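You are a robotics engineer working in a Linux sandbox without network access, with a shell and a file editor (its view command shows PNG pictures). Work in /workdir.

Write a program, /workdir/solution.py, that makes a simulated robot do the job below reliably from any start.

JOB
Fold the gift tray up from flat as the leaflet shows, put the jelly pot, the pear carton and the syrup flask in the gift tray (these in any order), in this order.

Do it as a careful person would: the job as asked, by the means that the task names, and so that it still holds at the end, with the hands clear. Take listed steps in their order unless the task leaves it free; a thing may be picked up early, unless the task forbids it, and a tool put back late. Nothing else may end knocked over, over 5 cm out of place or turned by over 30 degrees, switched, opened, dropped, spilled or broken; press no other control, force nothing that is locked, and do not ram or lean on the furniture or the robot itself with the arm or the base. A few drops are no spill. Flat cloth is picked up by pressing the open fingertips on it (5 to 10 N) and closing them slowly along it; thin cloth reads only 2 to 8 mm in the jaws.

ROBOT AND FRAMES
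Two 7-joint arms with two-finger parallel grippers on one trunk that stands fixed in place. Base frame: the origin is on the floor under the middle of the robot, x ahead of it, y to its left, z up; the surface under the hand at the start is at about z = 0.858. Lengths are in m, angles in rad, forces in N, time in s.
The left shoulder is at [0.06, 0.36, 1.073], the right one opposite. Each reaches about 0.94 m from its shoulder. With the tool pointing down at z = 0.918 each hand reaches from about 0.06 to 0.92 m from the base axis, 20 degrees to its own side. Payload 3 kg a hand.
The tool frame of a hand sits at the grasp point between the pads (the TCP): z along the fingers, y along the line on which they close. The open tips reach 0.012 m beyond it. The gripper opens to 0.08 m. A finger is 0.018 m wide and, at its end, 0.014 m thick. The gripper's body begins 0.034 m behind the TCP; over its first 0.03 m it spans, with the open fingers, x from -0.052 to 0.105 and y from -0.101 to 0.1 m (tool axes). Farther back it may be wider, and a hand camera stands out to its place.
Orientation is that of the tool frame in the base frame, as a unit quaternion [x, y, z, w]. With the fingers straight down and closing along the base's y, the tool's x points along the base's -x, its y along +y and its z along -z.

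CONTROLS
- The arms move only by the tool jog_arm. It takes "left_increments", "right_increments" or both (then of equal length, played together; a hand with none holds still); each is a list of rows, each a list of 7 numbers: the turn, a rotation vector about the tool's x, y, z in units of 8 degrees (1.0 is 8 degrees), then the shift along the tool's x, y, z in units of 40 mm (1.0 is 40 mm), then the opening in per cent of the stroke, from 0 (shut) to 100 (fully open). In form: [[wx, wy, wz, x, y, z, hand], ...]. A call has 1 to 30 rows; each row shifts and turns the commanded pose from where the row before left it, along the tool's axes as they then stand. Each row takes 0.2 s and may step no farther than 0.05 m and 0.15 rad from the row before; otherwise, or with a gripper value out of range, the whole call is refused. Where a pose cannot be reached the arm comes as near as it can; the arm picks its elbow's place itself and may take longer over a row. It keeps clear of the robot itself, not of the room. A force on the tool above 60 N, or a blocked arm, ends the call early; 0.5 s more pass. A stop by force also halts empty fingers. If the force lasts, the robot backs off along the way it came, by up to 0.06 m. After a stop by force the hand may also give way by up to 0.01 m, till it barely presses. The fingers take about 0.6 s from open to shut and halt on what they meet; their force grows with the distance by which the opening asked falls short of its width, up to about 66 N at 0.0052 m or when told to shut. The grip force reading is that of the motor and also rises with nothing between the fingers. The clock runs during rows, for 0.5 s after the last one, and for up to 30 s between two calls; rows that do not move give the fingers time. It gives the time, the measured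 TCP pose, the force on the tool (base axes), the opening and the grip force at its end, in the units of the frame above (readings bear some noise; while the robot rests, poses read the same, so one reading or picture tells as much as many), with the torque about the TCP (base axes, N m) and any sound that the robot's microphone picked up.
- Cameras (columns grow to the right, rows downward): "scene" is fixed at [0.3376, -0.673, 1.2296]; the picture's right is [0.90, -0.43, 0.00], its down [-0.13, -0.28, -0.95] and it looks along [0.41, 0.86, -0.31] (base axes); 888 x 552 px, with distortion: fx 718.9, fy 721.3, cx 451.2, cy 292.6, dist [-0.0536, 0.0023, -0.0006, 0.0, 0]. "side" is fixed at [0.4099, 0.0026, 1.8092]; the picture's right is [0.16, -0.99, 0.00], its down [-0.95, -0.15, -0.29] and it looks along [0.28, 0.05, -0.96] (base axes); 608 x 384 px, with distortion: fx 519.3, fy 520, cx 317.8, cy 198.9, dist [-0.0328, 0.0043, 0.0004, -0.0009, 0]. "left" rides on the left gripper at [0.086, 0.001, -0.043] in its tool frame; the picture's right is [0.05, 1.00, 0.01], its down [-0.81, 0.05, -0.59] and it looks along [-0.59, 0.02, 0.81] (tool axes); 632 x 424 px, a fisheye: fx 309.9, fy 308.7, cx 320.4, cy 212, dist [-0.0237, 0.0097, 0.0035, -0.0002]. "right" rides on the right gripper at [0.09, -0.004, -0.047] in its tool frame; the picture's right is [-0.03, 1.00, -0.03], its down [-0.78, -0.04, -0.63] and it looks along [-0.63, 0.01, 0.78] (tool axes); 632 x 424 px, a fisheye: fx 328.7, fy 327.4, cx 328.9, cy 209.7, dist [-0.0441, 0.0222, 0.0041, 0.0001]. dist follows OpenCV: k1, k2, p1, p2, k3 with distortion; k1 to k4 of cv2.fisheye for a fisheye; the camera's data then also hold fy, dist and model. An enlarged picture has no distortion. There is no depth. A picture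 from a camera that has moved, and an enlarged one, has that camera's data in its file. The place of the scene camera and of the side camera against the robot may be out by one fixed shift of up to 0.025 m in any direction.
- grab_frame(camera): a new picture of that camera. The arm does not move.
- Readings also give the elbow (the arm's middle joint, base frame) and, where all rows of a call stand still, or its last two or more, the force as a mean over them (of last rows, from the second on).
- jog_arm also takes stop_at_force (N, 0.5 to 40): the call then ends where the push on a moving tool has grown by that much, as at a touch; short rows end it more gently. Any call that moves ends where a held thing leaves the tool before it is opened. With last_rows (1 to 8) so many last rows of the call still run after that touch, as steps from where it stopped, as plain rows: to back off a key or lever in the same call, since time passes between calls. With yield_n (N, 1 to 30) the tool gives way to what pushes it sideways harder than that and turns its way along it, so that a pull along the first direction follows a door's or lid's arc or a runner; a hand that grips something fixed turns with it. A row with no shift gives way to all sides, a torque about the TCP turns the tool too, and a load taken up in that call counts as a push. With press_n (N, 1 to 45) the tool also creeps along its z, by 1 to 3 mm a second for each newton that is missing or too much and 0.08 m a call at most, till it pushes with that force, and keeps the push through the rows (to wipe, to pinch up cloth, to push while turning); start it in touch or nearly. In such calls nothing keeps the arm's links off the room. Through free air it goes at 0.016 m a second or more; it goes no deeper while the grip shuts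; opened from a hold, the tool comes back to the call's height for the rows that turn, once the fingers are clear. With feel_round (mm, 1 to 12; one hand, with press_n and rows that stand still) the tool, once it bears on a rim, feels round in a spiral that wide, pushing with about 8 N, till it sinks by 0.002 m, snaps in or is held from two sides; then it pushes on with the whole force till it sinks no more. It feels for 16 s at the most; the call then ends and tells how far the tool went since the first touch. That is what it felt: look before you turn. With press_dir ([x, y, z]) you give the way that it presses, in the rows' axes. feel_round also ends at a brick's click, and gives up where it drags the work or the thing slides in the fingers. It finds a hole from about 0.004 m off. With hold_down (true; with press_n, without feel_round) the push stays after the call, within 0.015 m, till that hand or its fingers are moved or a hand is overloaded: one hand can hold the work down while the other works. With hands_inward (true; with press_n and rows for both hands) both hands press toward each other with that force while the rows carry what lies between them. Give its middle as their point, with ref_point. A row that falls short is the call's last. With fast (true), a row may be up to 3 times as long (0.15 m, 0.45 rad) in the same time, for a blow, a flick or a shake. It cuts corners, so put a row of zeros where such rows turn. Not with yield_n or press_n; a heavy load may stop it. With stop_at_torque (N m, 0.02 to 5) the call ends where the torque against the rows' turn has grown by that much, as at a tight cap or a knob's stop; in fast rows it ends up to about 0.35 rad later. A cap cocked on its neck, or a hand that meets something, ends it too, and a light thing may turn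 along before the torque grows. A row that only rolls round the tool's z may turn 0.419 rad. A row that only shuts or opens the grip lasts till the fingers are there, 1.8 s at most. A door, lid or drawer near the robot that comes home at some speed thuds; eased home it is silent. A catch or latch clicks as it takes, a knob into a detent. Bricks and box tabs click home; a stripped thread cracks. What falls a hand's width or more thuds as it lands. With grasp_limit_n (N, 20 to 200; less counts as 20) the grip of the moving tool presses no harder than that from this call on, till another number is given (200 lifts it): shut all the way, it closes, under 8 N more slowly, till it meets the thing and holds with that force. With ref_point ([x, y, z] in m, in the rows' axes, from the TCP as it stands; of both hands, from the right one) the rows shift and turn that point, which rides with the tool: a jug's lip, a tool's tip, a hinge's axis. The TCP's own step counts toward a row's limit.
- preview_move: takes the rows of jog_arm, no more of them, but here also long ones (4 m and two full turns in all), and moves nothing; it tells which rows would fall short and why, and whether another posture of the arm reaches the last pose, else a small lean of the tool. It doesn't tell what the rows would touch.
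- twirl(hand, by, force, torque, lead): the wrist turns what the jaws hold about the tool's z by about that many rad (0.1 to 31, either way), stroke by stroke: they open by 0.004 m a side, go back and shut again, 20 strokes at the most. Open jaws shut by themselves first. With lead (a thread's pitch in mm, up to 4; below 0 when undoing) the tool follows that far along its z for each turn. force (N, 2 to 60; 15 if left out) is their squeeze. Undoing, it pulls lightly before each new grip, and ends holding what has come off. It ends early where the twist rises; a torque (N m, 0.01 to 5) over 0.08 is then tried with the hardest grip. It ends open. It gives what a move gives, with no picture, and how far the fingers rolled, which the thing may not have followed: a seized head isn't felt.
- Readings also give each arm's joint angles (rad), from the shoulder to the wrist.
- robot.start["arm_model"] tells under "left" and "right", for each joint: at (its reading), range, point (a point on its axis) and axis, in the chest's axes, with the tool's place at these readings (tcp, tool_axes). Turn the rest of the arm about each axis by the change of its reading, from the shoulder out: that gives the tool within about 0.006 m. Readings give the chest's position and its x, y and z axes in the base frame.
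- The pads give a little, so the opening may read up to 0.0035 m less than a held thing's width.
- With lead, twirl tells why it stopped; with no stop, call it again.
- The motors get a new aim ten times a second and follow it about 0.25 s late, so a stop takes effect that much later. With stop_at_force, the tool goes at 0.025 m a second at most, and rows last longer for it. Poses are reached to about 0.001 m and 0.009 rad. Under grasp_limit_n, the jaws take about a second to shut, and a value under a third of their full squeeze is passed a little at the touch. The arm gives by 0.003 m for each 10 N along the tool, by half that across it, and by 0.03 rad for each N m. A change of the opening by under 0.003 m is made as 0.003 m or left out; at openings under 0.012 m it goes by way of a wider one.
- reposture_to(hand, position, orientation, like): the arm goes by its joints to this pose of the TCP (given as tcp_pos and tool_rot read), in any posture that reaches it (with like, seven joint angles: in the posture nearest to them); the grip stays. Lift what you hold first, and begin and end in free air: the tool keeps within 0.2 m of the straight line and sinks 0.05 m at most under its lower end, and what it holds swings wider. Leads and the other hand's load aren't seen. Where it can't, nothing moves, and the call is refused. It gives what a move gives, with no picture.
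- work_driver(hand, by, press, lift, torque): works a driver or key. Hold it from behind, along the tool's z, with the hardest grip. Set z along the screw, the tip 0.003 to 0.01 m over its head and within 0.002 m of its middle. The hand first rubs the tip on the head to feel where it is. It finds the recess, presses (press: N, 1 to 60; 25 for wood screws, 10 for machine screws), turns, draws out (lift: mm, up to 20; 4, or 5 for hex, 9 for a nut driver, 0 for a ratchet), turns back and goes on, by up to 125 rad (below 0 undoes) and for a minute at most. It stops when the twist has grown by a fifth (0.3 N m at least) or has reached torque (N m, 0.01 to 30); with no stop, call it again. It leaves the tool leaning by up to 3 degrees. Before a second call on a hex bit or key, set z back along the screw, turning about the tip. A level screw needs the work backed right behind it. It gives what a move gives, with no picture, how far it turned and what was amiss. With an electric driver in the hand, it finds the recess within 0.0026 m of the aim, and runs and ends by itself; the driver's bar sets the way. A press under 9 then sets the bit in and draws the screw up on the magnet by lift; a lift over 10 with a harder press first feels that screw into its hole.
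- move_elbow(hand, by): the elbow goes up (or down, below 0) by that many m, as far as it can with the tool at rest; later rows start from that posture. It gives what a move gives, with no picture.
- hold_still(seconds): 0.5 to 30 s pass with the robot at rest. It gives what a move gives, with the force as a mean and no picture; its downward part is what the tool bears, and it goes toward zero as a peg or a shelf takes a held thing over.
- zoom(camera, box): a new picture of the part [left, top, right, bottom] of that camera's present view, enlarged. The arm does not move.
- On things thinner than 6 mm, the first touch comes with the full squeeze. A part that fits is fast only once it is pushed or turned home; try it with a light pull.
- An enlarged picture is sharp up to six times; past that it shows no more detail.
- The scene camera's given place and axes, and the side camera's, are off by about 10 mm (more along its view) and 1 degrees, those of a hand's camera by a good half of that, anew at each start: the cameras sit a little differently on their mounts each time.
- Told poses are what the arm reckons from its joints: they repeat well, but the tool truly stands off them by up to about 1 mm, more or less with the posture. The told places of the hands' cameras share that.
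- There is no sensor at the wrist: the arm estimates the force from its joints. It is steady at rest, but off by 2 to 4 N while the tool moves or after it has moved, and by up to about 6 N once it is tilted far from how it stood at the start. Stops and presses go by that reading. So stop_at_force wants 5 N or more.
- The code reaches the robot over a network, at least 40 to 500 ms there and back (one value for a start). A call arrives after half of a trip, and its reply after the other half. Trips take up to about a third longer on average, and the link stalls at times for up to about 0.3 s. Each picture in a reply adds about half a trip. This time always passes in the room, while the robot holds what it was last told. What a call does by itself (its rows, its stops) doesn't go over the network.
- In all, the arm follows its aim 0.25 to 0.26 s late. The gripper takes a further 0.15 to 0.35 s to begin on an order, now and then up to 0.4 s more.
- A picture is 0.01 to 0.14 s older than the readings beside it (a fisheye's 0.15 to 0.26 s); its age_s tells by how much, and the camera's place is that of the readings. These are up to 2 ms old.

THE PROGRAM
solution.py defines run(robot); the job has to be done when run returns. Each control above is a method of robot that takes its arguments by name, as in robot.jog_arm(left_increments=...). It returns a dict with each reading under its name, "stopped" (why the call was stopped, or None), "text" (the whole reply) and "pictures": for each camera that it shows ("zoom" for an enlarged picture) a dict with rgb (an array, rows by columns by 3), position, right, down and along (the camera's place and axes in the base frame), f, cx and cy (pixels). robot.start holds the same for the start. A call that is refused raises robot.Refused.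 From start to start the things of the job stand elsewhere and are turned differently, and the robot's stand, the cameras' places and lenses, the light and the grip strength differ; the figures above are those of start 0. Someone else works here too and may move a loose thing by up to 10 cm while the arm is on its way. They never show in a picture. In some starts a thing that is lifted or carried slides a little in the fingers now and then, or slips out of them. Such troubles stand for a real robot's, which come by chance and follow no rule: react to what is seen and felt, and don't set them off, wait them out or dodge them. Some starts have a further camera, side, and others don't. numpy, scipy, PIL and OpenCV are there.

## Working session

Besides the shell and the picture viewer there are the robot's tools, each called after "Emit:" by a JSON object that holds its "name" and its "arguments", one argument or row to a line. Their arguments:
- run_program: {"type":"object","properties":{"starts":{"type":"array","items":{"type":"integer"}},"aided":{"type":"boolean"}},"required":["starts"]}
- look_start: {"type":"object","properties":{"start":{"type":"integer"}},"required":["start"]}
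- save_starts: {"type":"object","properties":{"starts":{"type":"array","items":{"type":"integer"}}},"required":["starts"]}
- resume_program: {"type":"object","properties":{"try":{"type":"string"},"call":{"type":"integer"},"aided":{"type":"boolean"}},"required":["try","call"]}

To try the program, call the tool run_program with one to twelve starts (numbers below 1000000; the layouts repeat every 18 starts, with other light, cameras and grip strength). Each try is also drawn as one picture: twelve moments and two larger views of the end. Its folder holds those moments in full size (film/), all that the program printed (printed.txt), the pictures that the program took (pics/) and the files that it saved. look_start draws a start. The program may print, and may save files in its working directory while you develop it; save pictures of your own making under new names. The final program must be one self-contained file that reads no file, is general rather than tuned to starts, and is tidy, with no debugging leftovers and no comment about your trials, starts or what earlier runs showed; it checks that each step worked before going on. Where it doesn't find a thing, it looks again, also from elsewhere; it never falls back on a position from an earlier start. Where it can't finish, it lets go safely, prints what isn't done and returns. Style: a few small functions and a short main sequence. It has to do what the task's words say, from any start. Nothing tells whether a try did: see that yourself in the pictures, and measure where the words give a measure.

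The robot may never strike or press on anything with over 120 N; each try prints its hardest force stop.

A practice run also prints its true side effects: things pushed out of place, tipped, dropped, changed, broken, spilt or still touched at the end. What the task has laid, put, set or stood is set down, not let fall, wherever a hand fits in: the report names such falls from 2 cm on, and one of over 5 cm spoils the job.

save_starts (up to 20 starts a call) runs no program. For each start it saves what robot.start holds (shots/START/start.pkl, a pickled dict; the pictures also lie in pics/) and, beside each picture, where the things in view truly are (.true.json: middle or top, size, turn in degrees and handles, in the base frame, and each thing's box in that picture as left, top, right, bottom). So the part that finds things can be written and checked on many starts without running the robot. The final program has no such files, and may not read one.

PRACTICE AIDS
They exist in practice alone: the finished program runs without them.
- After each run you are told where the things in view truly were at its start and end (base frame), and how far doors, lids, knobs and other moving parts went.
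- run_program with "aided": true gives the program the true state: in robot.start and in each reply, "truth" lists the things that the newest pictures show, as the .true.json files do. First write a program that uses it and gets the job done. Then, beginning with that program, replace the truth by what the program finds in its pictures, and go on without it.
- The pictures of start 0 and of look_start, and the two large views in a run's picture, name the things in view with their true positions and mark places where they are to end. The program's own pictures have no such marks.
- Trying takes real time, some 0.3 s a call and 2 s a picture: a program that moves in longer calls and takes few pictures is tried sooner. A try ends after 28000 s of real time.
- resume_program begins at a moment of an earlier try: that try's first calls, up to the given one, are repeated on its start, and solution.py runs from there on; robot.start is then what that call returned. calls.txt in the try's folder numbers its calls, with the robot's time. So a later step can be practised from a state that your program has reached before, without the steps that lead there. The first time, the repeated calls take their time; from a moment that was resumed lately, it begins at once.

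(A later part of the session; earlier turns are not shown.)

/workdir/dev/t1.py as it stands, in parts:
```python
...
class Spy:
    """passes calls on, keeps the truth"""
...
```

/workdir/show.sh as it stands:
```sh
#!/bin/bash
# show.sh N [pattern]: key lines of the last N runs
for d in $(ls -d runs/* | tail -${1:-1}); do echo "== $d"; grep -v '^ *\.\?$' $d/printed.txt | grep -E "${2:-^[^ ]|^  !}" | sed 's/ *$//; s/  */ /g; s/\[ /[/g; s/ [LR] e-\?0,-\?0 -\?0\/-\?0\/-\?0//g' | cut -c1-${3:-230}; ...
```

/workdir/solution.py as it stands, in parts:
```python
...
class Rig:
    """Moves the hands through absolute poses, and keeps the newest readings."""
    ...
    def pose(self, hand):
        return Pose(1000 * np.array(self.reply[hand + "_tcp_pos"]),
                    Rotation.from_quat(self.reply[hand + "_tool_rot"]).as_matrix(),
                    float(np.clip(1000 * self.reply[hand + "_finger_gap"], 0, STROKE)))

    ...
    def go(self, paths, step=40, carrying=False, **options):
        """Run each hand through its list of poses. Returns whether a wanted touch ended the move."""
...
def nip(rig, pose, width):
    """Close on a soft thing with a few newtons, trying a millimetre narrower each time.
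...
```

```bash
cd /workdir && cat > dev/t6.py <<'E'
def run(robot):
    spy=Spy(robot); rig=Rig(spy); pose=rig.pose('right')
    def st(): return 'gap %.2f F%.1f'%(rig.pose('right').gap,rig.reply['right_grasp_force'])
    try:
        for G,d in [(46,1.55),(45,1.55),(44,1.55),(46,1.6),(45.3,1.6),(44.7,1.6),(44,1.7),(43,1.7),(42,1.7),(41,1.7),(40.5,1.7),(40,1.7),(39.5,1.7),(39.2,1.7),(38.9,1.7),(38.9,1.7),(38.9,1.7),(38.6,1.7),(38.3,1.7),(38,1.7),(37.7,1.7)]:
            rig.go({"right": [pose, pose._replace(gap=G)]}, grasp_limit_n=200); a=st()
            rig.go({"right": [pose._replace(gap=G)]*2}); b=st()
            rig.go({"right": [pose._replace(gap=G-d)] * 2}); c=st()
            rig.go({"right": [pose._replace(gap=G-d)] * 5})
            print('N',G,d,a,'|',b,'|',c,'|',st())
    except Trouble as e: print('TROUBLE',e)
    finally: print(' '*3000+'.')
E
cat src/*.py dev/t1.py dev/t6.py > solution.py
```

```text
(no output)
```

Emit:
{"name": "resume_program", "arguments": {
  "try": "099_start2",
  "call": 266,
  "aided": true
}}

```text
start 2: the program ran to its end; ended at 618 s after 84 calls; force stops 0; side effects: gt pears is still touched; picture: runs/104_start2/film.png
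truly, at the start (base frame, m): gift tray middle [0.557, 0.203, 0.857], turned 92.0 degrees; jelly pot middle [0.495, -0.166, 0.898], turned 3.0 degrees; gift tray inside top [0.553, 0.203, 0.858], turned 92.0 degrees; pear carton middle [0.581, -0.178, 0.91], turned -6.0 degrees; syrup flask middle [0.669, -0.157, 0.932], turned 120.0 degrees; hazelnut cup middle [0.581, -0.334, 0.893], turned -138.0 degrees; gift tray right board middle [0.575, -0.169, 0.861], turned -91.0 degrees; muesli bowl middle [0.787, -0.409, 0.883], turned 51.0 degrees; oat cup middle [0.555, -0.445, 0.893], turned -84.0 degrees; gift tray right back ear middle [0.464, 0.339, 0.857], turned to 0.0 degrees (shut 90.0, open 0.0); gift tray back wall middle [0.467, 0.2, 0.857], turned to 0.0 degrees (shut 90.0, open 0.0); gift tray leaflet middle [0.876, -0.017, 0.988], turned -98.0 degrees; gift tray right outer wall middle [0.553, 0.34, 0.857], turned to 0.0 degrees (shut 90.0, open 0.0); gift tray left inner wall middle [0.563, 0.011, 0.857], turned to 0.0 degrees (shut 90.0, open 0.0); gift tray right wall top middle [0.552, 0.368, 0.857], turned to 0.0 degrees (shut 90.0, open 0.0); gift tray right inner wall middle [0.551, 0.395, 0.857], turned to 0.0 degrees (shut 90.0, open 0.0)
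truly, at the end (base frame, m): gift tray middle [0.503, 0.18, 0.857], turned 90.0 degrees; jelly pot middle [0.495, -0.166, 0.898], turned 3.0 degrees; gift tray inside top [0.499, 0.18, 0.858], turned 90.0 degrees; pear carton middle [0.581, -0.178, 0.91], turned -7.0 degrees; syrup flask middle [0.669, -0.157, 0.932], turned 120.0 degrees; gift tray right board middle [0.575, -0.169, 0.861], turned -91.0 degrees; hazelnut cup middle [0.581, -0.334, 0.893], turned -138.0 degrees; juice glass middle [0.571, 0.515, 0.898], turned 88.0 degrees; juice glass middle [0.575, 0.615, 0.898], turned 88.0 degrees; gift tray left wall top middle [0.504, 0.07, 0.905], turned to 87.8 degrees (shut 90.0, open 0.0); gift tray left outer wall middle [0.504, 0.066, 0.881], turned to 89.4 degrees (shut 90.0, open 0.0); oat cup middle [0.555, -0.445, 0.893], turned -84.0 degrees; gift tray left inner wall middle [0.504, 0.073, 0.881], turned to 91.3 degrees (shut 90.0, open 0.0); orange half middle [0.687, 0.516, 0.887], turned 88.0 degrees; gift tray right wall top middle [0.503, 0.29, 0.905], turned to 88.3 degrees (shut 90.0, open 0.0); orange half middle [0.69, 0.601, 0.887], turned 88.0 degrees
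truly, parts that move: gift tray right back ear turns from 90 (shut) to 0 (open) degrees: 0 at the start, 0 to 0 on the way, 0 at the end; gift tray back wall turns from 90 (shut) to 0 (open) degrees: 0 at the start, 0 to 0 on the way, 0 at the end; gift tray right outer wall turns from 90 (shut) to 0 (open) degrees: 0 at the start, 0 to 0 on the way, 0 at the end; gift tray left inner wall turns from 90 (shut) to 0 (open) degrees: 0 at the start, 0 to 91.3 on the way, 91.3 at the end; gift tray right wall top turns from 90 (shut) to 0 (open) degrees: 0 at the start, 0 to 88.3 on the way, 88.3 at the end; gift tray right inner wall turns from 90 (shut) to 0 (open) degrees: 0 at the start, 0 to 0 on the way, 0 at the end; gift tray left wall top turns from 90 (shut) to 0 (open) degrees: 87.8 at the start, 87.8 to 87.8 on the way, 87.8 at the end; gift tray left outer wall turns from 90 (shut) to 0 (open) degrees: 89.4 at the start, 89.4 to 89.4 on the way, 89.4 at the end
                                                                                                                                                                                                                                                                                                                                                                                                                                                                                                                                                                                                                                                                                                                                                                                                                                                                                                                                                                                                                                                                                                                                                                                                                                                                                                                                                                                                                                                                     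                                                                                                                                                                                                                                                                                                                                                                                                                                                                                                                                                                                                                                                                                                                                                                                                                                                                                                                                                                                                                                                                                                                             .
```

```bash
cd /workdir && ./show.sh 1 '.'
```

```text
== runs/104_start2
N 46 1.55 gap 45.90 F0.2 | gap 45.90 F0.2 | gap 45.90 F0.1 | gap 45.90 F0.0
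N 45 1.55 gap 45.00 F0.0 | gap 45.00 F0.0 | gap 45.00 F0.1 | gap 45.00 F0.1
N 44 1.55 gap 44.10 F0.1 | gap 44.10 F0.1 | gap 44.10 F0.2 | gap 44.10 F0.1
N 46 1.6 gap 45.90 F0.0 | gap 45.90 F0.0 | gap 45.90 F0.1 | gap 45.90 F0.0
N 45.3 1.6 gap 45.00 F0.0 | gap 45.00 F0.1 | gap 45.00 F0.0 | gap 45.00 F0.0
N 44.7 1.6 gap 45.00 F0.1 | gap 45.00 F0.1 | gap 42.00 F0.1 | gap 42.00 F0.1
N 44 1.7 gap 44.10 F0.0 | gap 44.10 F0.1 | gap 44.10 F0.0 | gap 44.10 F0.1
N 43 1.7 gap 42.90 F0.0 | gap 42.90 F0.0 | gap 42.90 F0.1 | gap 42.90 F0.1
N 42 1.7 gap 42.00 F0.0 | gap 42.00 F0.2 | gap 42.00 F0.1 | gap 42.00 F0.0
N 41 1.7 gap 41.10 F0.0 | gap 41.10 F0.1 | gap 41.10 F0.0 | gap 41.10 F0.1
N 40.5 1.7 gap 39.90 F0.1 | gap 39.90 F0.2 | gap 39.90 F0.0 | gap 39.90 F0.0
N 40 1.7 gap 39.90 F0.0 | gap 39.90 F0.0 | gap 39.90 F0.0 | gap 39.90 F0.0
N 39.5 1.7 gap 39.90 F0.1 | gap 39.90 F0.0 | gap 37.50 F2.4 | gap 37.50 F1.8
N 39.2 1.7 gap 39.30 F0.2 | gap 39.30 F0.1 | gap 37.20 F3.0 | gap 37.20 F2.7
N 38.9 1.7 gap 39.30 F0.0 | gap 39.30 F0.0 | gap 37.20 F3.0 | gap 37.20 F2.5
N 38.9 1.7 gap 39.30 F0.1 | gap 39.30 F0.1 | gap 37.20 F3.7 | gap 37.20 F2.9
N 38.9 1.7 gap 39.30 F0.0 | gap 39.30 F0.1 | gap 37.20 F3.4 | gap 37.20 F3.2
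N 38.6 1.7 gap 38.10 F0.1 | gap 38.10 F0.0 | gap 38.10 F0.1 | gap 38.10 F0.0
N 38.3 1.7 gap 38.10 F0.0 | gap 38.10 F0.2 | gap 38.10 F0.0 | gap 38.10 F0.1
N 38 1.7 gap 38.10 F0.2 | gap 38.10 F0.1 | gap 37.20 F4.2 | gap 37.20 F3.3
N 37.7 1.7 gap 38.10 F0.0 | gap 38.10 F0.0 | gap 37.20 F6.3 | gap 37.20 F6.7
```

```bash
cd /workdir && cat > dev/t6.py <<'E'
def run(robot):
    spy=Spy(robot); rig=Rig(spy); pose=rig.pose('right')
    def st(): return 'gap %.2f F%.1f'%(rig.pose('right').gap,rig.reply['right_grasp_force'])
    print('true',spy.T.get('pear carton',{}).get('size'))
    try:
        for G,A in [(41,39),(40,38),(40,37.5),(40,37),(39,37.2),(39,36.8),(39,36.5),(39,36.2),(39,36),(39,35.8),(38,36.3),(38,36.2),(38,36.1),(38,36.0),(38,35.9),(38,35.8),(38,35.7),(38,35.6),(38,35.4),(38,35.2),(45,36),(45,35)]:
            rig.go({"right": [pose, pose._replace(gap=G)]}, grasp_limit_n=200); a=st()
            rig.go({"right": [pose._replace(gap=A)] * 2}); c=st()
            rig.go({"right": [pose._replace(gap=A)] * 5})
            print('N',G,A,a,'|',c,'|',st())
    except Trouble as e: print('TROUBLE',e)
    finally: print(' '*3000+'.')
E
cat src/*.py dev/t1.py dev/t6.py > solution.py
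```

```text
(no output)
```

Emit:
{"name": "resume_program", "arguments": {
  "try": "099_start2",
  "call": 266,
  "aided": true
}}

```text
start 2: the program ran to its end; ended at 603 s after 66 calls; force stops 0; side effects: gt pears is still touched; picture: runs/105_start2/film.png
truly, at the start (base frame, m): gift tray middle [0.557, 0.203, 0.857], turned 92.0 degrees; jelly pot middle [0.495, -0.166, 0.898], turned 3.0 degrees; gift tray inside top [0.553, 0.203, 0.858], turned 92.0 degrees; pear carton middle [0.581, -0.178, 0.91], turned -6.0 degrees; syrup flask middle [0.669, -0.157, 0.932], turned 120.0 degrees; hazelnut cup middle [0.581, -0.334, 0.893], turned -138.0 degrees; gift tray right board middle [0.575, -0.169, 0.861], turned -91.0 degrees; muesli bowl middle [0.787, -0.409, 0.883], turned 51.0 degrees; oat cup middle [0.555, -0.445, 0.893], turned -84.0 degrees; gift tray right back ear middle [0.464, 0.339, 0.857], turned to 0.0 degrees (shut 90.0, open 0.0); gift tray back wall middle [0.467, 0.2, 0.857], turned to 0.0 degrees (shut 90.0, open 0.0); gift tray leaflet middle [0.876, -0.017, 0.988], turned -98.0 degrees; gift tray right outer wall middle [0.553, 0.34, 0.857], turned to 0.0 degrees (shut 90.0, open 0.0); gift tray left inner wall middle [0.563, 0.011, 0.857], turned to 0.0 degrees (shut 90.0, open 0.0); gift tray right wall top middle [0.552, 0.368, 0.857], turned to 0.0 degrees (shut 90.0, open 0.0); gift tray right inner wall middle [0.551, 0.395, 0.857], turned to 0.0 degrees (shut 90.0, open 0.0)
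truly, at the end (base frame, m): gift tray middle [0.503, 0.18, 0.857], turned 90.0 degrees; jelly pot middle [0.495, -0.166, 0.898], turned 3.0 degrees; gift tray inside top [0.499, 0.18, 0.858], turned 90.0 degrees; pear carton middle [0.581, -0.178, 0.91], turned -7.0 degrees; syrup flask middle [0.669, -0.157, 0.932], turned 120.0 degrees; gift tray right board middle [0.575, -0.169, 0.861], turned -91.0 degrees; hazelnut cup middle [0.581, -0.334, 0.893], turned -138.0 degrees; juice glass middle [0.571, 0.515, 0.898], turned 88.0 degrees; juice glass middle [0.575, 0.615, 0.898], turned 88.0 degrees; gift tray left wall top middle [0.504, 0.07, 0.905], turned to 87.8 degrees (shut 90.0, open 0.0); gift tray left outer wall middle [0.504, 0.066, 0.881], turned to 89.4 degrees (shut 90.0, open 0.0); oat cup middle [0.555, -0.445, 0.893], turned -84.0 degrees; gift tray left inner wall middle [0.504, 0.073, 0.881], turned to 91.3 degrees (shut 90.0, open 0.0); orange half middle [0.687, 0.516, 0.887], turned 88.0 degrees; gift tray right wall top middle [0.503, 0.29, 0.905], turned to 88.3 degrees (shut 90.0, open 0.0); orange half middle [0.69, 0.601, 0.887], turned 88.0 degrees
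truly, parts that move: gift tray right back ear turns from 90 (shut) to 0 (open) degrees: 0 at the start, 0 to 0 on the way, 0 at the end; gift tray back wall turns from 90 (shut) to 0 (open) degrees: 0 at the start, 0 to 0 on the way, 0 at the end; gift tray right outer wall turns from 90 (shut) to 0 (open) degrees: 0 at the start, 0 to 0 on the way, 0 at the end; gift tray left inner wall turns from 90 (shut) to 0 (open) degrees: 0 at the start, 0 to 91.3 on the way, 91.3 at the end; gift tray right wall top turns from 90 (shut) to 0 (open) degrees: 0 at the start, 0 to 88.3 on the way, 88.3 at the end; gift tray right inner wall turns from 90 (shut) to 0 (open) degrees: 0 at the start, 0 to 0 on the way, 0 at the end; gift tray left wall top turns from 90 (shut) to 0 (open) degrees: 87.8 at the start, 87.8 to 87.8 on the way, 87.8 at the end; gift tray left outer wall turns from 90 (shut) to 0 (open) degrees: 89.4 at the start, 89.4 to 89.4 on the way, 89.4 at the end
                                                                                                                                                                                                                                                                                                                                                                                                                                                                                                                                                                                                                                                                                                                                                                                                                                                                                                                                                                                                                                                                                                                                                                                                                                                                                                                                                                                                                                                                     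                                                                                                                                                                                                                                                                                                                                                                                                                                                                                                                                                                                                                                                                                                                                                                                                                                                                                                                                                                                                                                                                                                                             .
```

```bash
cd /workdir && ./show.sh 1 '.'
```

```text
== runs/105_start2
true [0.052, 0.037, 0.085]
N 41 39 gap 41.10 F0.2 | gap 38.10 F0.9 | gap 38.10 F0.3
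N 40 38 gap 39.90 F0.0 | gap 37.50 F1.2 | gap 37.50 F1.6
N 40 37.5 gap 40.50 F0.0 | gap 37.50 F0.2 | gap 37.50 F0.6
N 40 37 gap 40.50 F0.1 | gap 37.50 F0.0 | gap 37.50 F0.1
N 39 37.2 gap 38.40 F0.0 | gap 38.40 F0.0 | gap 38.40 F0.0
N 39 36.8 gap 38.40 F0.0 | gap 38.40 F0.0 | gap 38.40 F0.0
N 39 36.5 gap 38.40 F0.1 | gap 37.20 F5.2 | gap 37.20 F5.9
N 39 36.2 gap 39.30 F0.1 | gap 37.20 F3.9 | gap 37.20 F3.9
N 39 36 gap 39.30 F0.0 | gap 37.20 F2.8 | gap 37.20 F2.9
N 39 35.8 gap 39.30 F0.1 | gap 36.90 F13.2 | gap 36.90 F7.6
N 38 36.3 gap 38.10 F0.0 | gap 38.10 F0.1 | gap 38.10 F0.0
N 38 36.2 gap 38.10 F0.0 | gap 38.10 F0.0 | gap 38.10 F0.0
N 38 36.1 gap 38.10 F0.0 | gap 36.90 F6.3 | gap 36.90 F6.8
N 38 36.0 gap 38.10 F0.1 | gap 36.90 F6.5 | gap 36.90 F6.5
N 38 35.9 gap 38.10 F0.0 | gap 36.90 F6.4 | gap 36.90 F6.7
N 38 35.8 gap 38.10 F0.0 | gap 36.90 F7.0 | gap 36.90 F6.6
N 38 35.7 gap 38.10 F0.0 | gap 36.90 F7.2 | gap 36.90 F6.5
N 38 35.6 gap 38.10 F0.0 | gap 36.90 F7.3 | gap 36.90 F7.0
N 38 35.4 gap 38.10 F0.0 | gap 36.90 F6.4 | gap 36.90 F7.1
N 38 35.2 gap 38.10 F0.0 | gap 36.90 F6.7 | gap 36.90 F6.8
N 45 36 gap 45.00 F0.2 | gap 37.20 F4.0 | gap 37.20 F3.6
N 45 35 gap 45.00 F0.0 | gap 36.90 F6.4 | gap 36.90 F6.1
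```

```bash
cd /workdir && for d in $(ls -d runs/08[5-9]* runs/09[0-6]*); do n=$(grep -c . $d/calls.txt); echo "$d $n $(grep -v '^ *\.\?$' $d/printed.txt | head -2 | tr '\n' ' ' | sed 's/  */ /g' | cut -c1-150)"; done
```

```text
runs/085_start4 172 (533.0 309.0 -13.2 z856.1) w 0,88 L e90,90 89/90/90 R e86,86 52/40/75 E3 100..180 z86.0 F-1,-2,1 g80.0/0 e86,86 52/40/75 H[1.5 1.3] tilt[-0.1 0.1] yaw
runs/086_start1 165 10 find (555.8 249.9 16.0 z860.0) w 0,0 L e0,0 0/0/0 R e0,0 0/0/0 true (554.0 249.0 15.9 z866.5) w 0,0 L e0,0 0/0/0 R e0,0 0/0/0 
runs/086_start2 167 10 find (557.5 202.3 1.7 z860.0) w 0,0 L e0,0 0/0/0 R e0,0 0/0/0 true (557.0 203.0 1.8 z855.5) w 0,0 L e0,0 0/0/0 R e0,0 0/0/0 
runs/086_start3 166 10 find (635.8 165.7 9.5 z860.0) w 0,0 L e0,0 0/0/0 R e0,0 0/0/0 true (633.8 166.2 9.8 z856.5) w 0,0 L e0,0 0/0/0 R e0,0 0/0/0 
runs/086_start4 183 10 find (737.1 205.9 -25.1 z860.0) w 0,0 L e0,0 0/0/0 R e0,0 0/0/0 true (735.0 206.0 -25.0 z855.5) w 0,0 L e0,0 0/0/0 R e0,0 0/0/0 
runs/087_start2 124 (507.0 211.2 0.7 z856.1) w 0,83 L e79,81 32/1/36 R e78,80 0/0/-0 . 8 stopped in row 3 (left hand): the held thing left the tool; the commanded pose is
runs/088_start2 119 (507.0 211.2 0.7 z856.1) w 0,83 L e79,81 32/1/36 R e78,80 0/0/-0 . 7 stopped in row 7 (left hand): the held thing left the tool; the commanded pose is
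runs/089_start0 235 10 find (639.7 159.3 47.8 z860.0) w 0,0 L e0,0 0/0/0 R e0,0 0/0/0 true (638.2 158.8 47.7 z857.5) w 0,0 L e0,0 0/0/0 R e0,0 0/0/0 
runs/089_start1 224 10 find (555.8 249.9 16.0 z860.0) w 0,0 L e0,0 0/0/0 R e0,0 0/0/0 true (554.0 249.0 15.9 z866.5) w 0,0 L e0,0 0/0/0 R e0,0 0/0/0 
runs/089_start3 240 10 find (636.1 165.7 9.5 z860.0) w 0,0 L e0,0 0/0/0 R e0,0 0/0/0 true (633.8 166.2 9.8 z856.5) w 0,0 L e0,0 0/0/0 R e0,0 0/0/0 
runs/089_start4 177 10 find (737.1 205.8 -25.1 z860.0) w 0,0 L e0,0 0/0/0 R e0,0 0/0/0 true (735.0 206.0 -25.0 z855.5) w 0,0 L e0,0 0/0/0 R e0,0 0/0/0 
runs/090_start0 194 {'name': 'pear carton', 'centre': [0.591, -0.2, 0.915], 'size': [0.06, 0.043, 0.091], 'yaw': 162.0, 'tilt': 0, 'foot_top_z': [0.87, 0.96]} 44 gap 44.6
runs/091_start0 284 sep ['44>43.9/0.1(1.3s)', '43.6>43.9/0.0(1.5s)', '43.2>42.8/0.2(1.5s)', '42.8>42.8/0.0(1.5s)', '42.4>42.1/0.1(1.3s)', '42>42.1/0.1(1.5s)', '41.6>42.1/
runs/092_start0 304 from56 50.2>50.8/0.0 50.0>49.7/0.0 49.8>49.7/0.0 49.6>49.7/0.1 49.4>49.7/0.1 49.2>49.7/0.0 49.0>49.0/1.6 48.8>49.0/0.3 48.6>49.0/0.8 48.4>49.0/5.7 48.
runs/093_start0 353 one row 48.75>49.0/2 48.68>49.0/0 48.61>49.0/0 48.54>49.0/0 48.47>49.0/0 48.40>49.0/6 48.33>48.2/62 48.26>48.2/62 48.19>47.9/62 48.12>47.9/63 48.05>48
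runs/094_start0 204 48.00>47.9/0.0 45.90>44.6/0.7 45.90>44.6/0.3 47.00>46.8/0.1 44.80>43.9/0.1 44.80>43.9/0.3 
runs/095_start0 241 trick 44.80>43.9/0.7 43.70>42.8/1.2 43.00>42.8/4.5 trick 44.80>43.6/0.0 43.70>42.8/2.0 43.00>42.5/4.8 
runs/096_start4 186 (540.6 310.6 -12.3 z855.9) w 0,88 L e90,90 89/90/89 R e82,81 32/3/36 E3 225..225 z58.3 F0,-2,2 g0.0/19 e81.6,81.3 31.7/3.1/35.6 H[1.2 2. ] tilt[0.1 0.
```

```bash
cd /workdir && for d in runs/09[0-3]_start0; do echo == $d; grep -v '^ *\.\?$' $d/printed.txt | sed "s/  */ /g; s/'//g" | cut -c1-1300 | head -14; done
```

```text
== runs/090_start0
{name: pear carton, centre: [0.591, -0.2, 0.915], size: [0.06, 0.043, 0.091], yaw: 162.0, tilt: 0, foot_top_z: [0.87, 0.96]}
44 gap 44.60 0.2 462.8 False
43 gap 42.50 4.7 465.5 False
42 gap 42.50 5.5 468.6 False
 . 5 heard: crack | stopped in row 7 (right hand): the held thing left the tool; the commanded pose is now the measured one
41.5 gap 41.80 0.1 472.6 False
41 gap 41.80 0.1 475.7 False
40.5 gap 40.30 0.1 478.8 False
40 gap 40.00 0.0 482.1 False
39.5 gap 38.90 0.0 485.7 False
39 gap 38.90 0.0 489.2 False
38.5 gap 38.90 0.0 492.7 False
38 gap 39.20 0.0 496.2 False
37.5 gap 39.20 0.0 499.5 False
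== runs/091_start0
sep [44>43.9/0.1(1.3s), 43.6>43.9/0.0(1.5s), 43.2>42.8/0.2(1.5s), 42.8>42.8/0.0(1.5s), 42.4>42.1/0.1(1.3s), 42>42.1/0.1(1.5s), 41.6>42.1/0.0(1.4s), 41.2>41.0/0.0(1.3s)]
small [50>50.0/0.1(1.5s), 44>43.9/0.0(1.3s), 43.5>43.9/0.1(1.1s), 43>43.9/0.0(1.1s), 42.5>43.9/0.1(1.1s), 42>41.0/0.1(1.7s), 41.5>41.0/0.0(1.1s), 41>41.0/0.1(1.1s), 40.5>41.0/0.1(1.1s), 40>41.0/0.0(1.1s), 39.5>41.0/0.0(1.1s), 39>38.2/0.1(1.7s), 38>38.2/0.0(1.1s)]
same [44>43.9/0.1(1.9s), 43.6>43.9/0.0(1.9s), 43.2>42.8/0.1(1.9s), 42.8>42.8/0.0(1.9s), 42.4>42.8/0.1(2.1s), 42>41.8/0.1(2.1s), 41.6>41.8/0.1(2.1s), 41.2>40.7/0.0(1.9s)]
same3 [44>43.9/0.0(2.9s), 43.6>43.9/0.0(2.9s), 43.2>42.8/0.1(2.7s), 42.8>42.8/0.0(2.7s), 42.4>42.8/0.1(2.5s), 42>41.8/0.1(2.7s), 41.6>41.8/0.1(2.7s), 41.2>40.7/0.0(2.7s)]
lim [44>43.9/0.1(1.3s), 43.6>43.9/0.1(1.5s), 43.2>43.9/0.1(1.5s), 42.8>43.9/0.1(1.6s), 42.4>43.9/0.1(1.9s), 42>41.0/0.1(2.5s), 41.6>43.9/0.0(1.5s), 41.2>41.0/0.0(1.5s)]
44.5>44.6/0.4(1.4s) 44.5>44.6/0.1(1.3s)
44.2>43.9/0.4(1.5s) 44.2>43.9/0.2(1.3s)
43.9>44.3/0.0(1.3s) 43.9>44.3/0.1(1.4s)
43.6>43.2/0.4(1.5s) 43.6>43.2/0.0(1.3s)
43.3>44.6/0.1(1.5s) 43.3>44.6/0.1(1.4s)
43.0>43.9/0.0(1.5s) 43.0>43.9/0.1(1.3s)
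42.7>43.9/0.0(1.7s) 42.7>43.9/0.1(1.3s)
42.4>43.9/0.0(1.5s) 42.4>43.9/0.2(1.4s)
42.1>42.5/9.1(2.3s) 42.1>42.5/9.0(1.3s)
== runs/092_start0
from56 50.2>50.8/0.0 50.0>49.7/0.0 49.8>49.7/0.0 49.6>49.7/0.1 49.4>49.7/0.1 49.2>49.7/0.0 49.0>49.0/1.6 48.8>49.0/0.3 48.6>49.0/0.8 48.4>49.0/5.7 48.2>47.9/63.0 48.0>48.6/18.3 47.8>48.6/19.2
from+5 50.2>50.4/0.0 50.0>49.7/0.2 49.8>49.7/0.0 49.6>49.7/0.0 49.4>49.7/0.0 49.2>49.7/0.1 49.0>49.0/2.3 48.8>49.0/0.2 48.6>49.0/0.2 48.4>49.0/5.6 48.2>47.9/62.1 48.0>48.6/18.3 47.8>48.6/18.0
from80 50.2>50.8/0.1 50.0>49.7/0.1 49.8>49.7/0.0 49.6>49.7/0.1 49.4>49.7/0.0 49.2>49.7/0.1 49.0>49.0/2.4 48.8>49.0/0.6 48.6>49.0/0.1 48.4>49.0/5.5 48.2>47.9/62.3 48.0>48.6/18.5 47.8>48.6/18.4
rep 49.0>49.0/2.5 49.0>49.0/0.0 49.0>49.0/0.2 49.0>49.0/0.0 48.6>49.0/0.1 48.6>49.0/0.0 48.6>49.0/0.0 48.6>49.0/0.0 48.0>48.6/18.6 48.0>48.6/18.8 48.0>48.6/19.0 48.0>48.6/18.6
== runs/093_start0
one row 48.75>49.0/2 48.68>49.0/0 48.61>49.0/0 48.54>49.0/0 48.47>49.0/0 48.40>49.0/6 48.33>48.2/62 48.26>48.2/62 48.19>47.9/62 48.12>47.9/63 48.05>48.2/63 47.98>48.6/19 47.91>48.6/19
8 rows 48.75>49.0/2 48.68>49.0/0 48.61>49.0/0 48.54>49.0/0 48.47>49.0/0 48.40>49.0/6 48.33>49.0/7 48.26>47.9/63 48.19>47.9/62 48.12>47.9/62 48.05>47.9/62 47.98>48.6/19 47.91>48.6/19
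up 46.20>48.6/25 46.40>48.2/27 46.60>48.6/20 46.80>48.6/19 47.00>48.6/19 47.20>48.6/19 47.40>48.6/19 47.60>48.6/19 47.80>48.6/18 48.00>48.6/18 48.20>47.9/62 48.40>49.0/5 48.60>49.0/1 48.80>49.0/0
lim56 49.00>50.0/0 48.80>50.0/0 48.60>50.0/0 48.40>50.0/0 48.20>48.6/10 48.00>49.7/0 47.80>48.6/19 47.60>48.6/19 47.40>48.6/19 47.20>48.6/19 47.00>48.6/19 46.80>48.6/20 46.60>48.6/20
lim+3 49.00>49.0/2 48.80>49.0/0 48.60>49.0/0 48.40>49.0/6 48.20>47.9/62 48.00>48.6/18 47.80>48.6/19 47.60>48.6/20 47.40>48.6/19 47.20>48.6/19 47.00>48.6/20 46.80>48.6/19 46.60>48.6/20
```

```bash
cd /workdir && ls runs/093_start0 runs/091_start0; for d in 091 093; do f=$(ls runs/${d}_start0/*.py 2>/dev/null); [ -n "$f" ] && awk '/^def run/{n++} n>=2' $f; done; head -3 runs/093_start0/calls.txt; head -3 runs/091_start0/calls.txt;  head -3 runs/095_start0/calls.txt; grep took runs/097*/printed.txt | sed 's/  */ /g'
```

```text
runs/091_start0:
calls.txt
film
film.png
printed.txt
solution.py

runs/093_start0:
calls.txt
film
film.png
printed.txt
solution.py
def run(robot):
    spy=Spy(robot); rig=Rig(spy)
    def ask(h,*gs,**k):
        t=rig.reply['time']; p=rig.sent[h]
        rig.go({h:[p._replace(gap=g) for g in gs]},**k)
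        return '%s>%.1f/%.1f(%.1fs)'%(gs[-1],rig.pose(h).gap,rig.reply[h+'_grasp_force'],rig.reply['time']-t)+('CRACK' if 'crack' in rig.reply['text'] else '')
    print('sep',[(ask('left',50),ask('left',g))[1] for g in (44,43.6,43.2,42.8,42.4,42,41.6,41.2)])
    print('small',[ask('left',g) for g in (50,44,43.5,43,42.5,42,41.5,41,40.5,40,39.5,39,38)])
    print('same',[ask('left',50,g) for g in (44,43.6,43.2,42.8,42.4,42,41.6,41.2)])
    print('same3',[ask('left',50,50,50,g,g,g) for g in (44,43.6,43.2,42.8,42.4,42,41.6,41.2)])
    print('lim',[(ask('left',50,grasp_limit_n=20),ask('left',g))[1] for g in (44,43.6,43.2,42.8,42.4,42,41.6,41.2)])
    for g in np.arange(44.5,40,-.3):
        ask('right',50,grasp_limit_n=20); print(ask('right',round(g,1)),ask('right',round(g,1),round(g,1)))
    print(' '*3000+'.')
def run(robot):
    spy=Spy(robot); rig=Rig(spy)
    def ask(h,*gs,**k):
        t=rig.reply['time']; p=rig.sent[h]
        rig.go({h:[p._replace(gap=g) for g in gs]},**k)
        return '%.2f>%.1f/%.0f'%(gs[-1],rig.pose(h).gap,rig.reply[h+'_grasp_force'])+('CRACK' if 'crack' in rig.reply['text'] else '')
    import io,contextlib
    def quiet(f):
        with contextlib.redirect_stdout(io.StringIO()): r=f()
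        return ' '.join(r)
    ask('right',56,grasp_limit_n=200)
    print('one row',quiet(lambda:[(ask('right',56),ask('right',g))[1] for g in np.arange(48.75,47.9,-.07)]))
    print('8 rows',quiet(lambda:[(ask('right',56),ask('right',*[g]*8))[1] for g in np.arange(48.75,47.9,-.07)]))
    print('up',quiet(lambda:[(ask('right',56),ask('right',g,g))[1] for g in np.arange(46.2,49,.2)]))
    ask('right',56,grasp_limit_n=20)
    print('lim56',quiet(lambda:[(ask('right',56),ask('right',*[g]*8))[1] for g in np.arange(49,46.5,-.2)]))
    print('lim+3',quiet(lambda:[(ask('right',60),ask('right',g+3,grasp_limit_n=200),ask('right',*[g]*8,grasp_limit_n=20))[2] for g in np.arange(49,46.5,-.2)]))
    print(' '*3000+'.')
1 1.8 s jog_arm
2 4.3 s jog_arm
3 4.6 s grab_frame
1 1.8 s jog_arm
2 4.3 s jog_arm
3 4.6 s grab_frame
1 1.8 s jog_arm
2 4.3 s jog_arm
3 4.6 s grab_frame
runs/097_start0/printed.txt:186 took pear carton [-18.7 0. 24. 26. ] gap 42.5/42.2 7.1
runs/097_start0/printed.txt:207 took jelly pot [30 0 24 26] gap 48.6/47.5 19.7
runs/097_start0/printed.txt:228 took syrup flask [15 0 24 26] gap 23.8/23.3 20.4
runs/097_start4/printed.txt:190 took pear carton [-48.5 12. 24. 26. ] gap 56.3/56.1 10.1
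runs/097_start4/printed.txt:211 took jelly pot [30 0 24 26] gap 49.3/48.3 20.1
runs/097_start4/printed.txt:232 took syrup flask [15 0 24 26] gap 23.8/22.7 20.3
runs/097_start5/printed.txt:185 took pear carton [48.3 12. 24. 26. ] gap 41.1/40.5 6.6
runs/097_start5/printed.txt:206 took jelly pot [15 0 24 26] gap 50.4/51.5 18.1
runs/097_start5/printed.txt:227 took syrup flask [15 0 24 26] gap 22.1/20.8 18.3
runs/097_start6/printed.txt:190 took jelly pot [15 0 24 26] gap 50.9/50.9 19.7
runs/097_start6/printed.txt:222 took pear carton [-12.3 25. 24. 26. ] gap 42.6/42.7 10.1
runs/097_start6/printed.txt:243 took syrup flask [15 0 24 26] gap 24.3/22.6 15.0
runs/097_start7/printed.txt:177 took syrup flask [15 0 24 26] gap 24.2/22.4 18.8
runs/097_start7/printed.txt:198 took jelly pot [ 0 0 24 26] gap 49.6/47.0 20.4
runs/097_start7/printed.txt:228 took pear carton [35.8 12. 24. 26. ] gap 57.3/57.3 3.2
```

```bash
cd /workdir && cat > dev/t6.py <<'E'
def run(robot):
    spy=Spy(robot); rig=Rig(spy); pose=rig.pose('right')
    def st(): return '%.1f/%.1f'%(rig.pose('right').gap,rig.reply['right_grasp_force'])
    def ask(*gs,**k):
        t=rig.reply['time']; rig.go({'right':[pose._replace(gap=g) for g in gs]},**k); return '%.2f>'%gs[-1]+st()+'(%.1f)'%(rig.reply['time']-t)
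    print('start',st())
    try:
        A=pose.gap-1.9
        print('N',ask(A,A),ask(A,A),ask(*[A]*10))
        for i in range(12):
            print('N',ask(64,38.4),ask(*[rig.pose('right').gap-1.9]*2),ask(*[rig.aim['right'].gap]*2))
    except Trouble as e: print('TROUBLE',e)
    finally: print(' '*3000+'.')
E
cat src/*.py dev/t1.py dev/t6.py > solution.py
```

```text
(no output)
```

Emit:
{"name": "resume_program", "arguments": {
  "try": "099_start2",
  "call": 279,
  "aided": true
}}

```text
start 2: the program ran to its end; ended at 576 s after 39 calls; force stops 0; side effects: gt pears is still touched; picture: runs/106_start2/film.png
truly, at the start (base frame, m): gift tray middle [0.557, 0.203, 0.857], turned 92.0 degrees; jelly pot middle [0.495, -0.166, 0.898], turned 3.0 degrees; gift tray inside top [0.553, 0.203, 0.858], turned 92.0 degrees; pear carton middle [0.581, -0.178, 0.91], turned -6.0 degrees; syrup flask middle [0.669, -0.157, 0.932], turned 120.0 degrees; hazelnut cup middle [0.581, -0.334, 0.893], turned -138.0 degrees; gift tray right board middle [0.575, -0.169, 0.861], turned -91.0 degrees; muesli bowl middle [0.787, -0.409, 0.883], turned 51.0 degrees; oat cup middle [0.555, -0.445, 0.893], turned -84.0 degrees; gift tray right back ear middle [0.464, 0.339, 0.857], turned to 0.0 degrees (shut 90.0, open 0.0); gift tray back wall middle [0.467, 0.2, 0.857], turned to 0.0 degrees (shut 90.0, open 0.0); gift tray leaflet middle [0.876, -0.017, 0.988], turned -98.0 degrees; gift tray right outer wall middle [0.553, 0.34, 0.857], turned to 0.0 degrees (shut 90.0, open 0.0); gift tray left inner wall middle [0.563, 0.011, 0.857], turned to 0.0 degrees (shut 90.0, open 0.0); gift tray right wall top middle [0.552, 0.368, 0.857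], turned to 0.0 degrees (shut 90.0, open 0.0); gift tray right inner wall middle [0.551, 0.395, 0.857], turned to 0.0 degrees (shut 90.0, open 0.0)
truly, at the end (base frame, m): gift tray middle [0.503, 0.18, 0.857], turned 90.0 degrees; jelly pot middle [0.495, -0.166, 0.898], turned 3.0 degrees; gift tray inside top [0.499, 0.18, 0.858], turned 90.0 degrees; pear carton middle [0.581, -0.178, 0.91], turned -7.0 degrees; syrup flask middle [0.669, -0.157, 0.932], turned 120.0 degrees; gift tray right board middle [0.575, -0.169, 0.861], turned -91.0 degrees; hazelnut cup middle [0.581, -0.334, 0.893], turned -138.0 degrees; juice glass middle [0.571, 0.515, 0.898], turned 88.0 degrees; juice glass middle [0.575, 0.615, 0.898], turned 88.0 degrees; gift tray left wall top middle [0.504, 0.07, 0.905], turned to 87.8 degrees (shut 90.0, open 0.0); gift tray left outer wall middle [0.504, 0.066, 0.881], turned to 89.4 degrees (shut 90.0, open 0.0); oat cup middle [0.555, -0.445, 0.893], turned -84.0 degrees; gift tray left inner wall middle [0.504, 0.073, 0.881], turned to 91.3 degrees (shut 90.0, open 0.0); orange half middle [0.687, 0.516, 0.887], turned 88.0 degrees; gift tray right wall top middle [0.503, 0.29, 0.905], turned to 88.3 degrees (shut 90.0, open 0.0); orange half middle [0.69, 0.601, 0.887], turned 88.0 degrees
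truly, parts that move: gift tray right back ear turns from 90 (shut) to 0 (open) degrees: 0 at the start, 0 to 0 on the way, 0 at the end; gift tray back wall turns from 90 (shut) to 0 (open) degrees: 0 at the start, 0 to 0 on the way, 0 at the end; gift tray right outer wall turns from 90 (shut) to 0 (open) degrees: 0 at the start, 0 to 0 on the way, 0 at the end; gift tray left inner wall turns from 90 (shut) to 0 (open) degrees: 0 at the start, 0 to 91.3 on the way, 91.3 at the end; gift tray right wall top turns from 90 (shut) to 0 (open) degrees: 0 at the start, 0 to 88.3 on the way, 88.3 at the end; gift tray right inner wall turns from 90 (shut) to 0 (open) degrees: 0 at the start, 0 to 0 on the way, 0 at the end; gift tray left wall top turns from 90 (shut) to 0 (open) degrees: 87.8 at the start, 87.8 to 87.8 on the way, 87.8 at the end; gift tray left outer wall turns from 90 (shut) to 0 (open) degrees: 89.4 at the start, 89.4 to 89.4 on the way, 89.4 at the end
                                                                                                                                                                                                                                                                                                                                                                                                                                                                                                                                                                                                                                                                                                                                                                                                                                                                                                                                                                                                                                                                                                                                                                                                                                                                                                                                                                                                                                                                     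                                                                                                                                                                                                                                                                                                                                                                                                                                                                                                                                                                                                                                                                                                                                                                                                                                                                                                                                                                                                                                                                                                                             .
```

```bash
cd /workdir && ./show.sh 1 '.'
```

```text
== runs/106_start2
start 38.4/0.1
N 36.50>36.6/32.2(1.6) 36.50>37.2/3.6(1.1) 36.50>37.2/3.4(2.7)
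N 38.40>38.1/0.1(1.9) 36.20>36.9/13.0(1.0) 36.20>37.2/3.6(1.1)
N 38.40>38.1/0.0(1.9) 36.20>37.2/4.2(1.8) 36.20>37.2/4.1(1.1)
N 38.40>38.1/0.0(1.8) 36.20>37.2/3.7(1.8) 36.20>37.2/3.7(1.1)
N 38.40>38.1/0.1(1.9) 36.20>37.2/3.8(1.8) 36.20>37.2/3.7(1.1)
N 38.40>38.1/0.0(1.9) 36.20>37.2/3.6(1.7) 36.20>37.2/3.7(1.1)
N 38.40>38.1/0.0(1.9) 36.20>37.2/3.6(1.6) 36.20>37.2/3.6(1.1)
N 38.40>38.1/0.1(2.1) 36.20>37.2/4.0(1.6) 36.20>37.2/3.3(1.1)
N 38.40>38.7/0.1(1.5) 36.80>36.9/4.6(1.1) 36.80>36.9/4.8(1.1)
N 38.40>38.1/0.2(1.9) 36.20>37.2/3.8(1.5) 36.20>37.2/3.9(1.1)
N 38.40>38.1/0.1(1.9) 36.20>37.2/3.8(1.6) 36.20>37.2/3.7(1.1)
N 38.40>38.1/0.2(1.9) 36.20>36.9/13.6(1.3) 36.20>37.2/3.8(1.1)
N 38.40>38.1/0.1(1.9) 36.20>37.2/3.2(1.5) 36.20>37.2/3.7(1.2)
```

```bash
cd /workdir && cat > dev/t6.py <<'E'
def run(robot):
    spy=Spy(robot); rig=Rig(spy); pose=rig.pose('right')
    def st(): return '%.1f/%.1f'%(rig.pose('right').gap,rig.reply['right_grasp_force'])
    print('start',st())
    go=rig.go; L=[]
    def g2(paths,*a,**k):
        t=rig.reply['time']; r=go(paths,*a,**k); L.append('%.1f>'%paths['right'][-1].gap+st()+'(%.1f)'%(rig.reply['time']-t)+'CRACK'*('crack' in rig.reply['text'])); return r
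    rig.go=g2
    try:
        for i in range(12):
            L.clear(); nip(rig,pose,40+.13*i); rig.go({'right':[rig.aim['right']]*4}); print('N',*L[-7:])
    except Trouble as e: print('TROUBLE',e)
    finally: print(' '*3000+'.')
E
cat src/*.py dev/t1.py dev/t6.py > solution.py
```

```text
(no output)
```

Emit:
{"name": "resume_program", "arguments": {
  "try": "089_start0",
  "call": 181,
  "aided": true
}}

```text
start 0: the program ran to its end; ended at 843 s after 228 calls; force stops 1, the hardest at 79 N; side effects: gt pears broken; gt pears was dropped, not set down; pear carton was let fall 7 cm into its place; picture: runs/107_start0/film.png
truly, at the start (base frame, m): gift tray middle [0.638, 0.159, 0.859], turned -42.0 degrees; jelly pot middle [0.517, -0.149, 0.901], turned -99.0 degrees; gift tray inside top [0.641, 0.162, 0.861], turned -42.0 degrees; pear carton middle [0.591, -0.2, 0.915], turned 162.0 degrees; syrup flask middle [0.667, -0.227, 0.931], turned -177.0 degrees; gift tray left back ear middle [0.596, 0.319, 0.859], turned to 0.0 degrees (shut 90.0, open 0.0); gift tray left inner wall middle [0.497, 0.288, 0.859], turned to 0.0 degrees (shut 90.0, open 0.0); gift tray left wall top middle [0.517, 0.27, 0.859], turned to 0.0 degrees (shut 90.0, open 0.0); gift tray left outer wall middle [0.537, 0.252, 0.859], turned to 0.0 degrees (shut 90.0, open 0.0); gift tray right board middle [0.598, -0.188, 0.864], turned -113.0 degrees; hazelnut cup middle [0.559, -0.398, 0.896], turned -132.0 degrees; gift tray left front ear middle [0.475, 0.187, 0.859], turned to 0.0 degrees (shut 90.0, open 0.0); juice glass middle [0.688, 0.466, 0.901], turned 84.0 degrees; gift tray back wall middle [0.7, 0.226, 0.859], turned to 0.0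 degrees (shut 90.0, open 0.0); gift tray front wall middle [0.577, 0.092, 0.859], turned to 0.0 degrees (shut 90.0, open 0.0); juice glass middle [0.699, 0.566, 0.901], turned 84.0 degrees
truly, at the end (base frame, m): gift tray middle [0.5, 0.181, 0.859], turned -95.0 degrees; jelly pot middle [0.517, -0.149, 0.901], turned -99.0 degrees; gift tray inside top [0.504, 0.181, 0.861], turned -95.0 degrees; pear carton middle [0.515, 0.246, 0.906], turned 176.0 degrees; syrup flask middle [0.667, -0.227, 0.931], turned -177.0 degrees; gift tray left wall top middle [0.508, 0.291, 0.908], turned to 87.7 degrees (shut 90.0, open 0.0); gift tray left inner wall middle [0.508, 0.288, 0.884], turned to 91.5 degrees (shut 90.0, open 0.0); gift tray left outer wall middle [0.509, 0.295, 0.884], turned to 89.4 degrees (shut 90.0, open 0.0); gift tray left back ear middle [0.546, 0.288, 0.883], turned to 89.6 degrees (shut 90.0, open 0.0); gift tray left front ear middle [0.471, 0.294, 0.883], turned to 89.6 degrees (shut 90.0, open 0.0); gift tray back wall middle [0.566, 0.176, 0.884], turned to 89.4 degrees (shut 90.0, open 0.0); gift tray front wall middle [0.433, 0.187, 0.884], turned to 89.4 degrees (shut 90.0, open 0.0); gift tray right wall top middle [0.491, 0.072, 0.908], turned to 87.4 degrees (shut 90.0, open 0.0); gift tray right inner wall middle [0.491, 0.075, 0.884], turned to 91.8 degrees (shut 90.0, open 0.0); gift tray right back ear middle [0.528, 0.069, 0.883], turned to 89.6 degrees (shut 90.0, open 0.0); gift tray right outer wall middle [0.491, 0.068, 0.884], turned to 89.4 degrees (shut 90.0, open 0.0)
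truly, parts that move: gift tray left back ear turns from 90 (shut) to 0 (open) degrees: 0 at the start, -74.5 to 156.1 on the way, 89.6 at the end; gift tray left inner wall turns from 90 (shut) to 0 (open) degrees: 0 at the start, 0 to 128.2 on the way, 91.5 at the end; gift tray left wall top turns from 90 (shut) to 0 (open) degrees: 0 at the start, 0 to 90.9 on the way, 87.7 at the end; gift tray left outer wall turns from 90 (shut) to 0 (open) degrees: 0 at the start, -0.1 to 90.6 on the way, 89.4 at the end; gift tray left front ear turns from 90 (shut) to 0 (open) degrees: 0 at the start, -78.9 to 160.4 on the way, 89.6 at the end; gift tray back wall turns from 90 (shut) to 0 (open) degrees: 0 at the start, -0.1 to 159.6 on the way, 89.4 at the end; gift tray front wall turns from 90 (shut) to 0 (open) degrees: 0 at the start, -0.1 to 161.7 on the way, 89.4 at the end; gift tray right front ear turns from 90 (shut) to 0 (open) degrees: 0 at the start, -78.9 to 156.7 on the way, 89.6 at the end
                                                                                                                                                                                                                                                                                                                                                                                                                                                                                                                                                                                                                                                                                                                                                                                                                                                                                                                                                                                                                                                                                                                                                                                                                                                                                                                                                                                                                                      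                                                                                                                                                                                                                                                                                                                                                                                                                                                                                                                                                                                                                                                                                                                                                                                                                                                                                                                                                                                                                                                                                                                                                            .
```

```bash
cd /workdir && ./show.sh 1 '.'
```

```text
== runs/107_start0
start 38.2/16.2
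N 40.0>40.0/0.1(1.3) 38.1>40.0/0.1(1.3) 39.0>40.0/0.0(1.3) 38.1>40.0/0.0(1.3) 38.0>40.0/0.1(1.3) 38.1>40.0/0.1(1.3) 38.1>40.0/0.1(1.7)
N 40.1>38.9/0.1(1.3) 37.0>38.9/0.0(1.3) 39.1>38.9/0.0(1.3) 37.0>38.9/0.1(1.3) 38.1>38.9/0.0(1.3) 37.0>38.9/0.0(1.3) 37.0>38.9/0.1(1.7)
N 40.3>39.2/0.0(1.3) 37.3>36.0/0.0(1.9) 39.3>39.2/0.0(1.8) 37.3>36.0/0.0(1.3) 38.3>39.2/0.1(1.3) 37.3>36.0/0.0(1.3) 37.3>36.0/0.2(1.7)
N 40.4>39.2/0.0(1.3) 37.3>36.0/0.2(1.3) 39.4>39.2/0.1(1.3) 37.3>36.0/0.0(1.8) 38.4>39.2/0.1(1.3) 37.3>36.0/0.1(1.8) 37.3>36.0/0.1(1.7)
N 40.5>39.2/0.1(1.3) 37.3>36.4/0.0(1.3) 39.5>39.2/0.2(1.8) 37.3>36.4/0.1(1.8) 38.5>39.2/0.1(1.3) 37.3>36.4/0.0(1.8) 37.3>36.4/0.0(1.7)
N 40.6>39.2/0.1(1.3) 37.3>36.4/0.0(1.8) 39.6>39.2/0.0(1.3) 37.3>36.4/0.1(1.8) 38.6>39.2/0.1(1.4) 37.3>36.4/0.0(1.4) 37.3>36.4/0.0(1.6)
N 40.8>39.6/0.1(1.4) 37.7>36.4/0.0(1.3) 39.8>39.6/0.1(1.8) 37.7>36.4/0.0(1.8) 38.8>39.6/0.0(1.8) 37.7>36.4/0.0(1.4) 37.7>36.4/0.0(1.7)
N 40.9>39.6/0.1(1.3) 37.7>36.4/0.0(1.8) 39.9>39.6/0.1(1.8) 37.7>36.4/0.0(1.9) 38.9>39.6/0.0(1.8) 37.7>36.4/0.1(1.3) 37.7>36.4/0.0(1.8)
N 41.0>41.8/0.0(1.8) 39.9>41.8/0.0(1.3) 40.0>38.5/0.0(1.8) 36.6>35.6/0.1(1.3) 39.0>38.5/0.1(1.9) 36.6>35.6/0.0(1.8) 36.6>35.6/0.0(1.7)
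N 41.2>40.0/0.0(1.3) 38.1>36.7/0.0(1.9) 40.2>40.0/0.0(1.8) 38.1>36.7/0.0(1.8) 39.2>40.0/0.2(1.8) 38.1>36.7/0.0(1.8) 38.1>36.7/0.0(1.7)
N 41.3>41.8/0.0(2.0) 39.9>38.9/0.0(1.3) 40.3>38.9/0.0(1.3) 37.0>38.9/0.1(1.3) 39.3>38.9/0.0(1.3) 37.0>38.9/0.0(1.3) 37.0>38.9/0.0(1.7)
N 41.4>40.0/0.1(1.3) 38.1>40.0/0.1(1.3) 40.4>40.0/0.0(1.3) 38.1>40.0/0.0(1.3) 39.4>40.0/0.0(1.4) 38.1>40.0/0.0(1.3) 38.1>40.0/0.0(1.7)
```

```bash
cd /workdir && grep -n "took" runs/089_start0/printed.txt runs/097_start0/printed.txt| sed 's/  */ /g'; grep "gift pear carton 1" runs/097_start0/printed.txt runs/097_start4/printed.txt runs/097_start6/printed.txt
```

```text
runs/089_start0/printed.txt:42:178 took pear carton [-18.5 0. 24. 26. ] gap 39.6/42.0 14.6
runs/089_start0/printed.txt:56:199 took jelly pot [30 0 24 26] gap 48.6/47.3 19.5
runs/089_start0/printed.txt:69:220 took syrup flask [15 0 24 26] gap 23.8/23.4 19.7
runs/097_start0/printed.txt:42:186 took pear carton [-18.7 0. 24. 26. ] gap 42.5/42.2 7.1
runs/097_start0/printed.txt:55:207 took jelly pot [30 0 24 26] gap 48.6/47.5 19.7
runs/097_start0/printed.txt:68:228 took syrup flask [15 0 24 26] gap 23.8/23.3 20.4
runs/097_start0/printed.txt:172  gift pear carton 1 0.30 [ 0  1 -2  2 -1] y0
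runs/097_start4/printed.txt:174  gift pear carton 1 0.32 [ 0  0 -1  1  0] y0
runs/097_start6/printed.txt:208  gift pear carton 1 0.26 [-1  1  0  0  0] y-1
```

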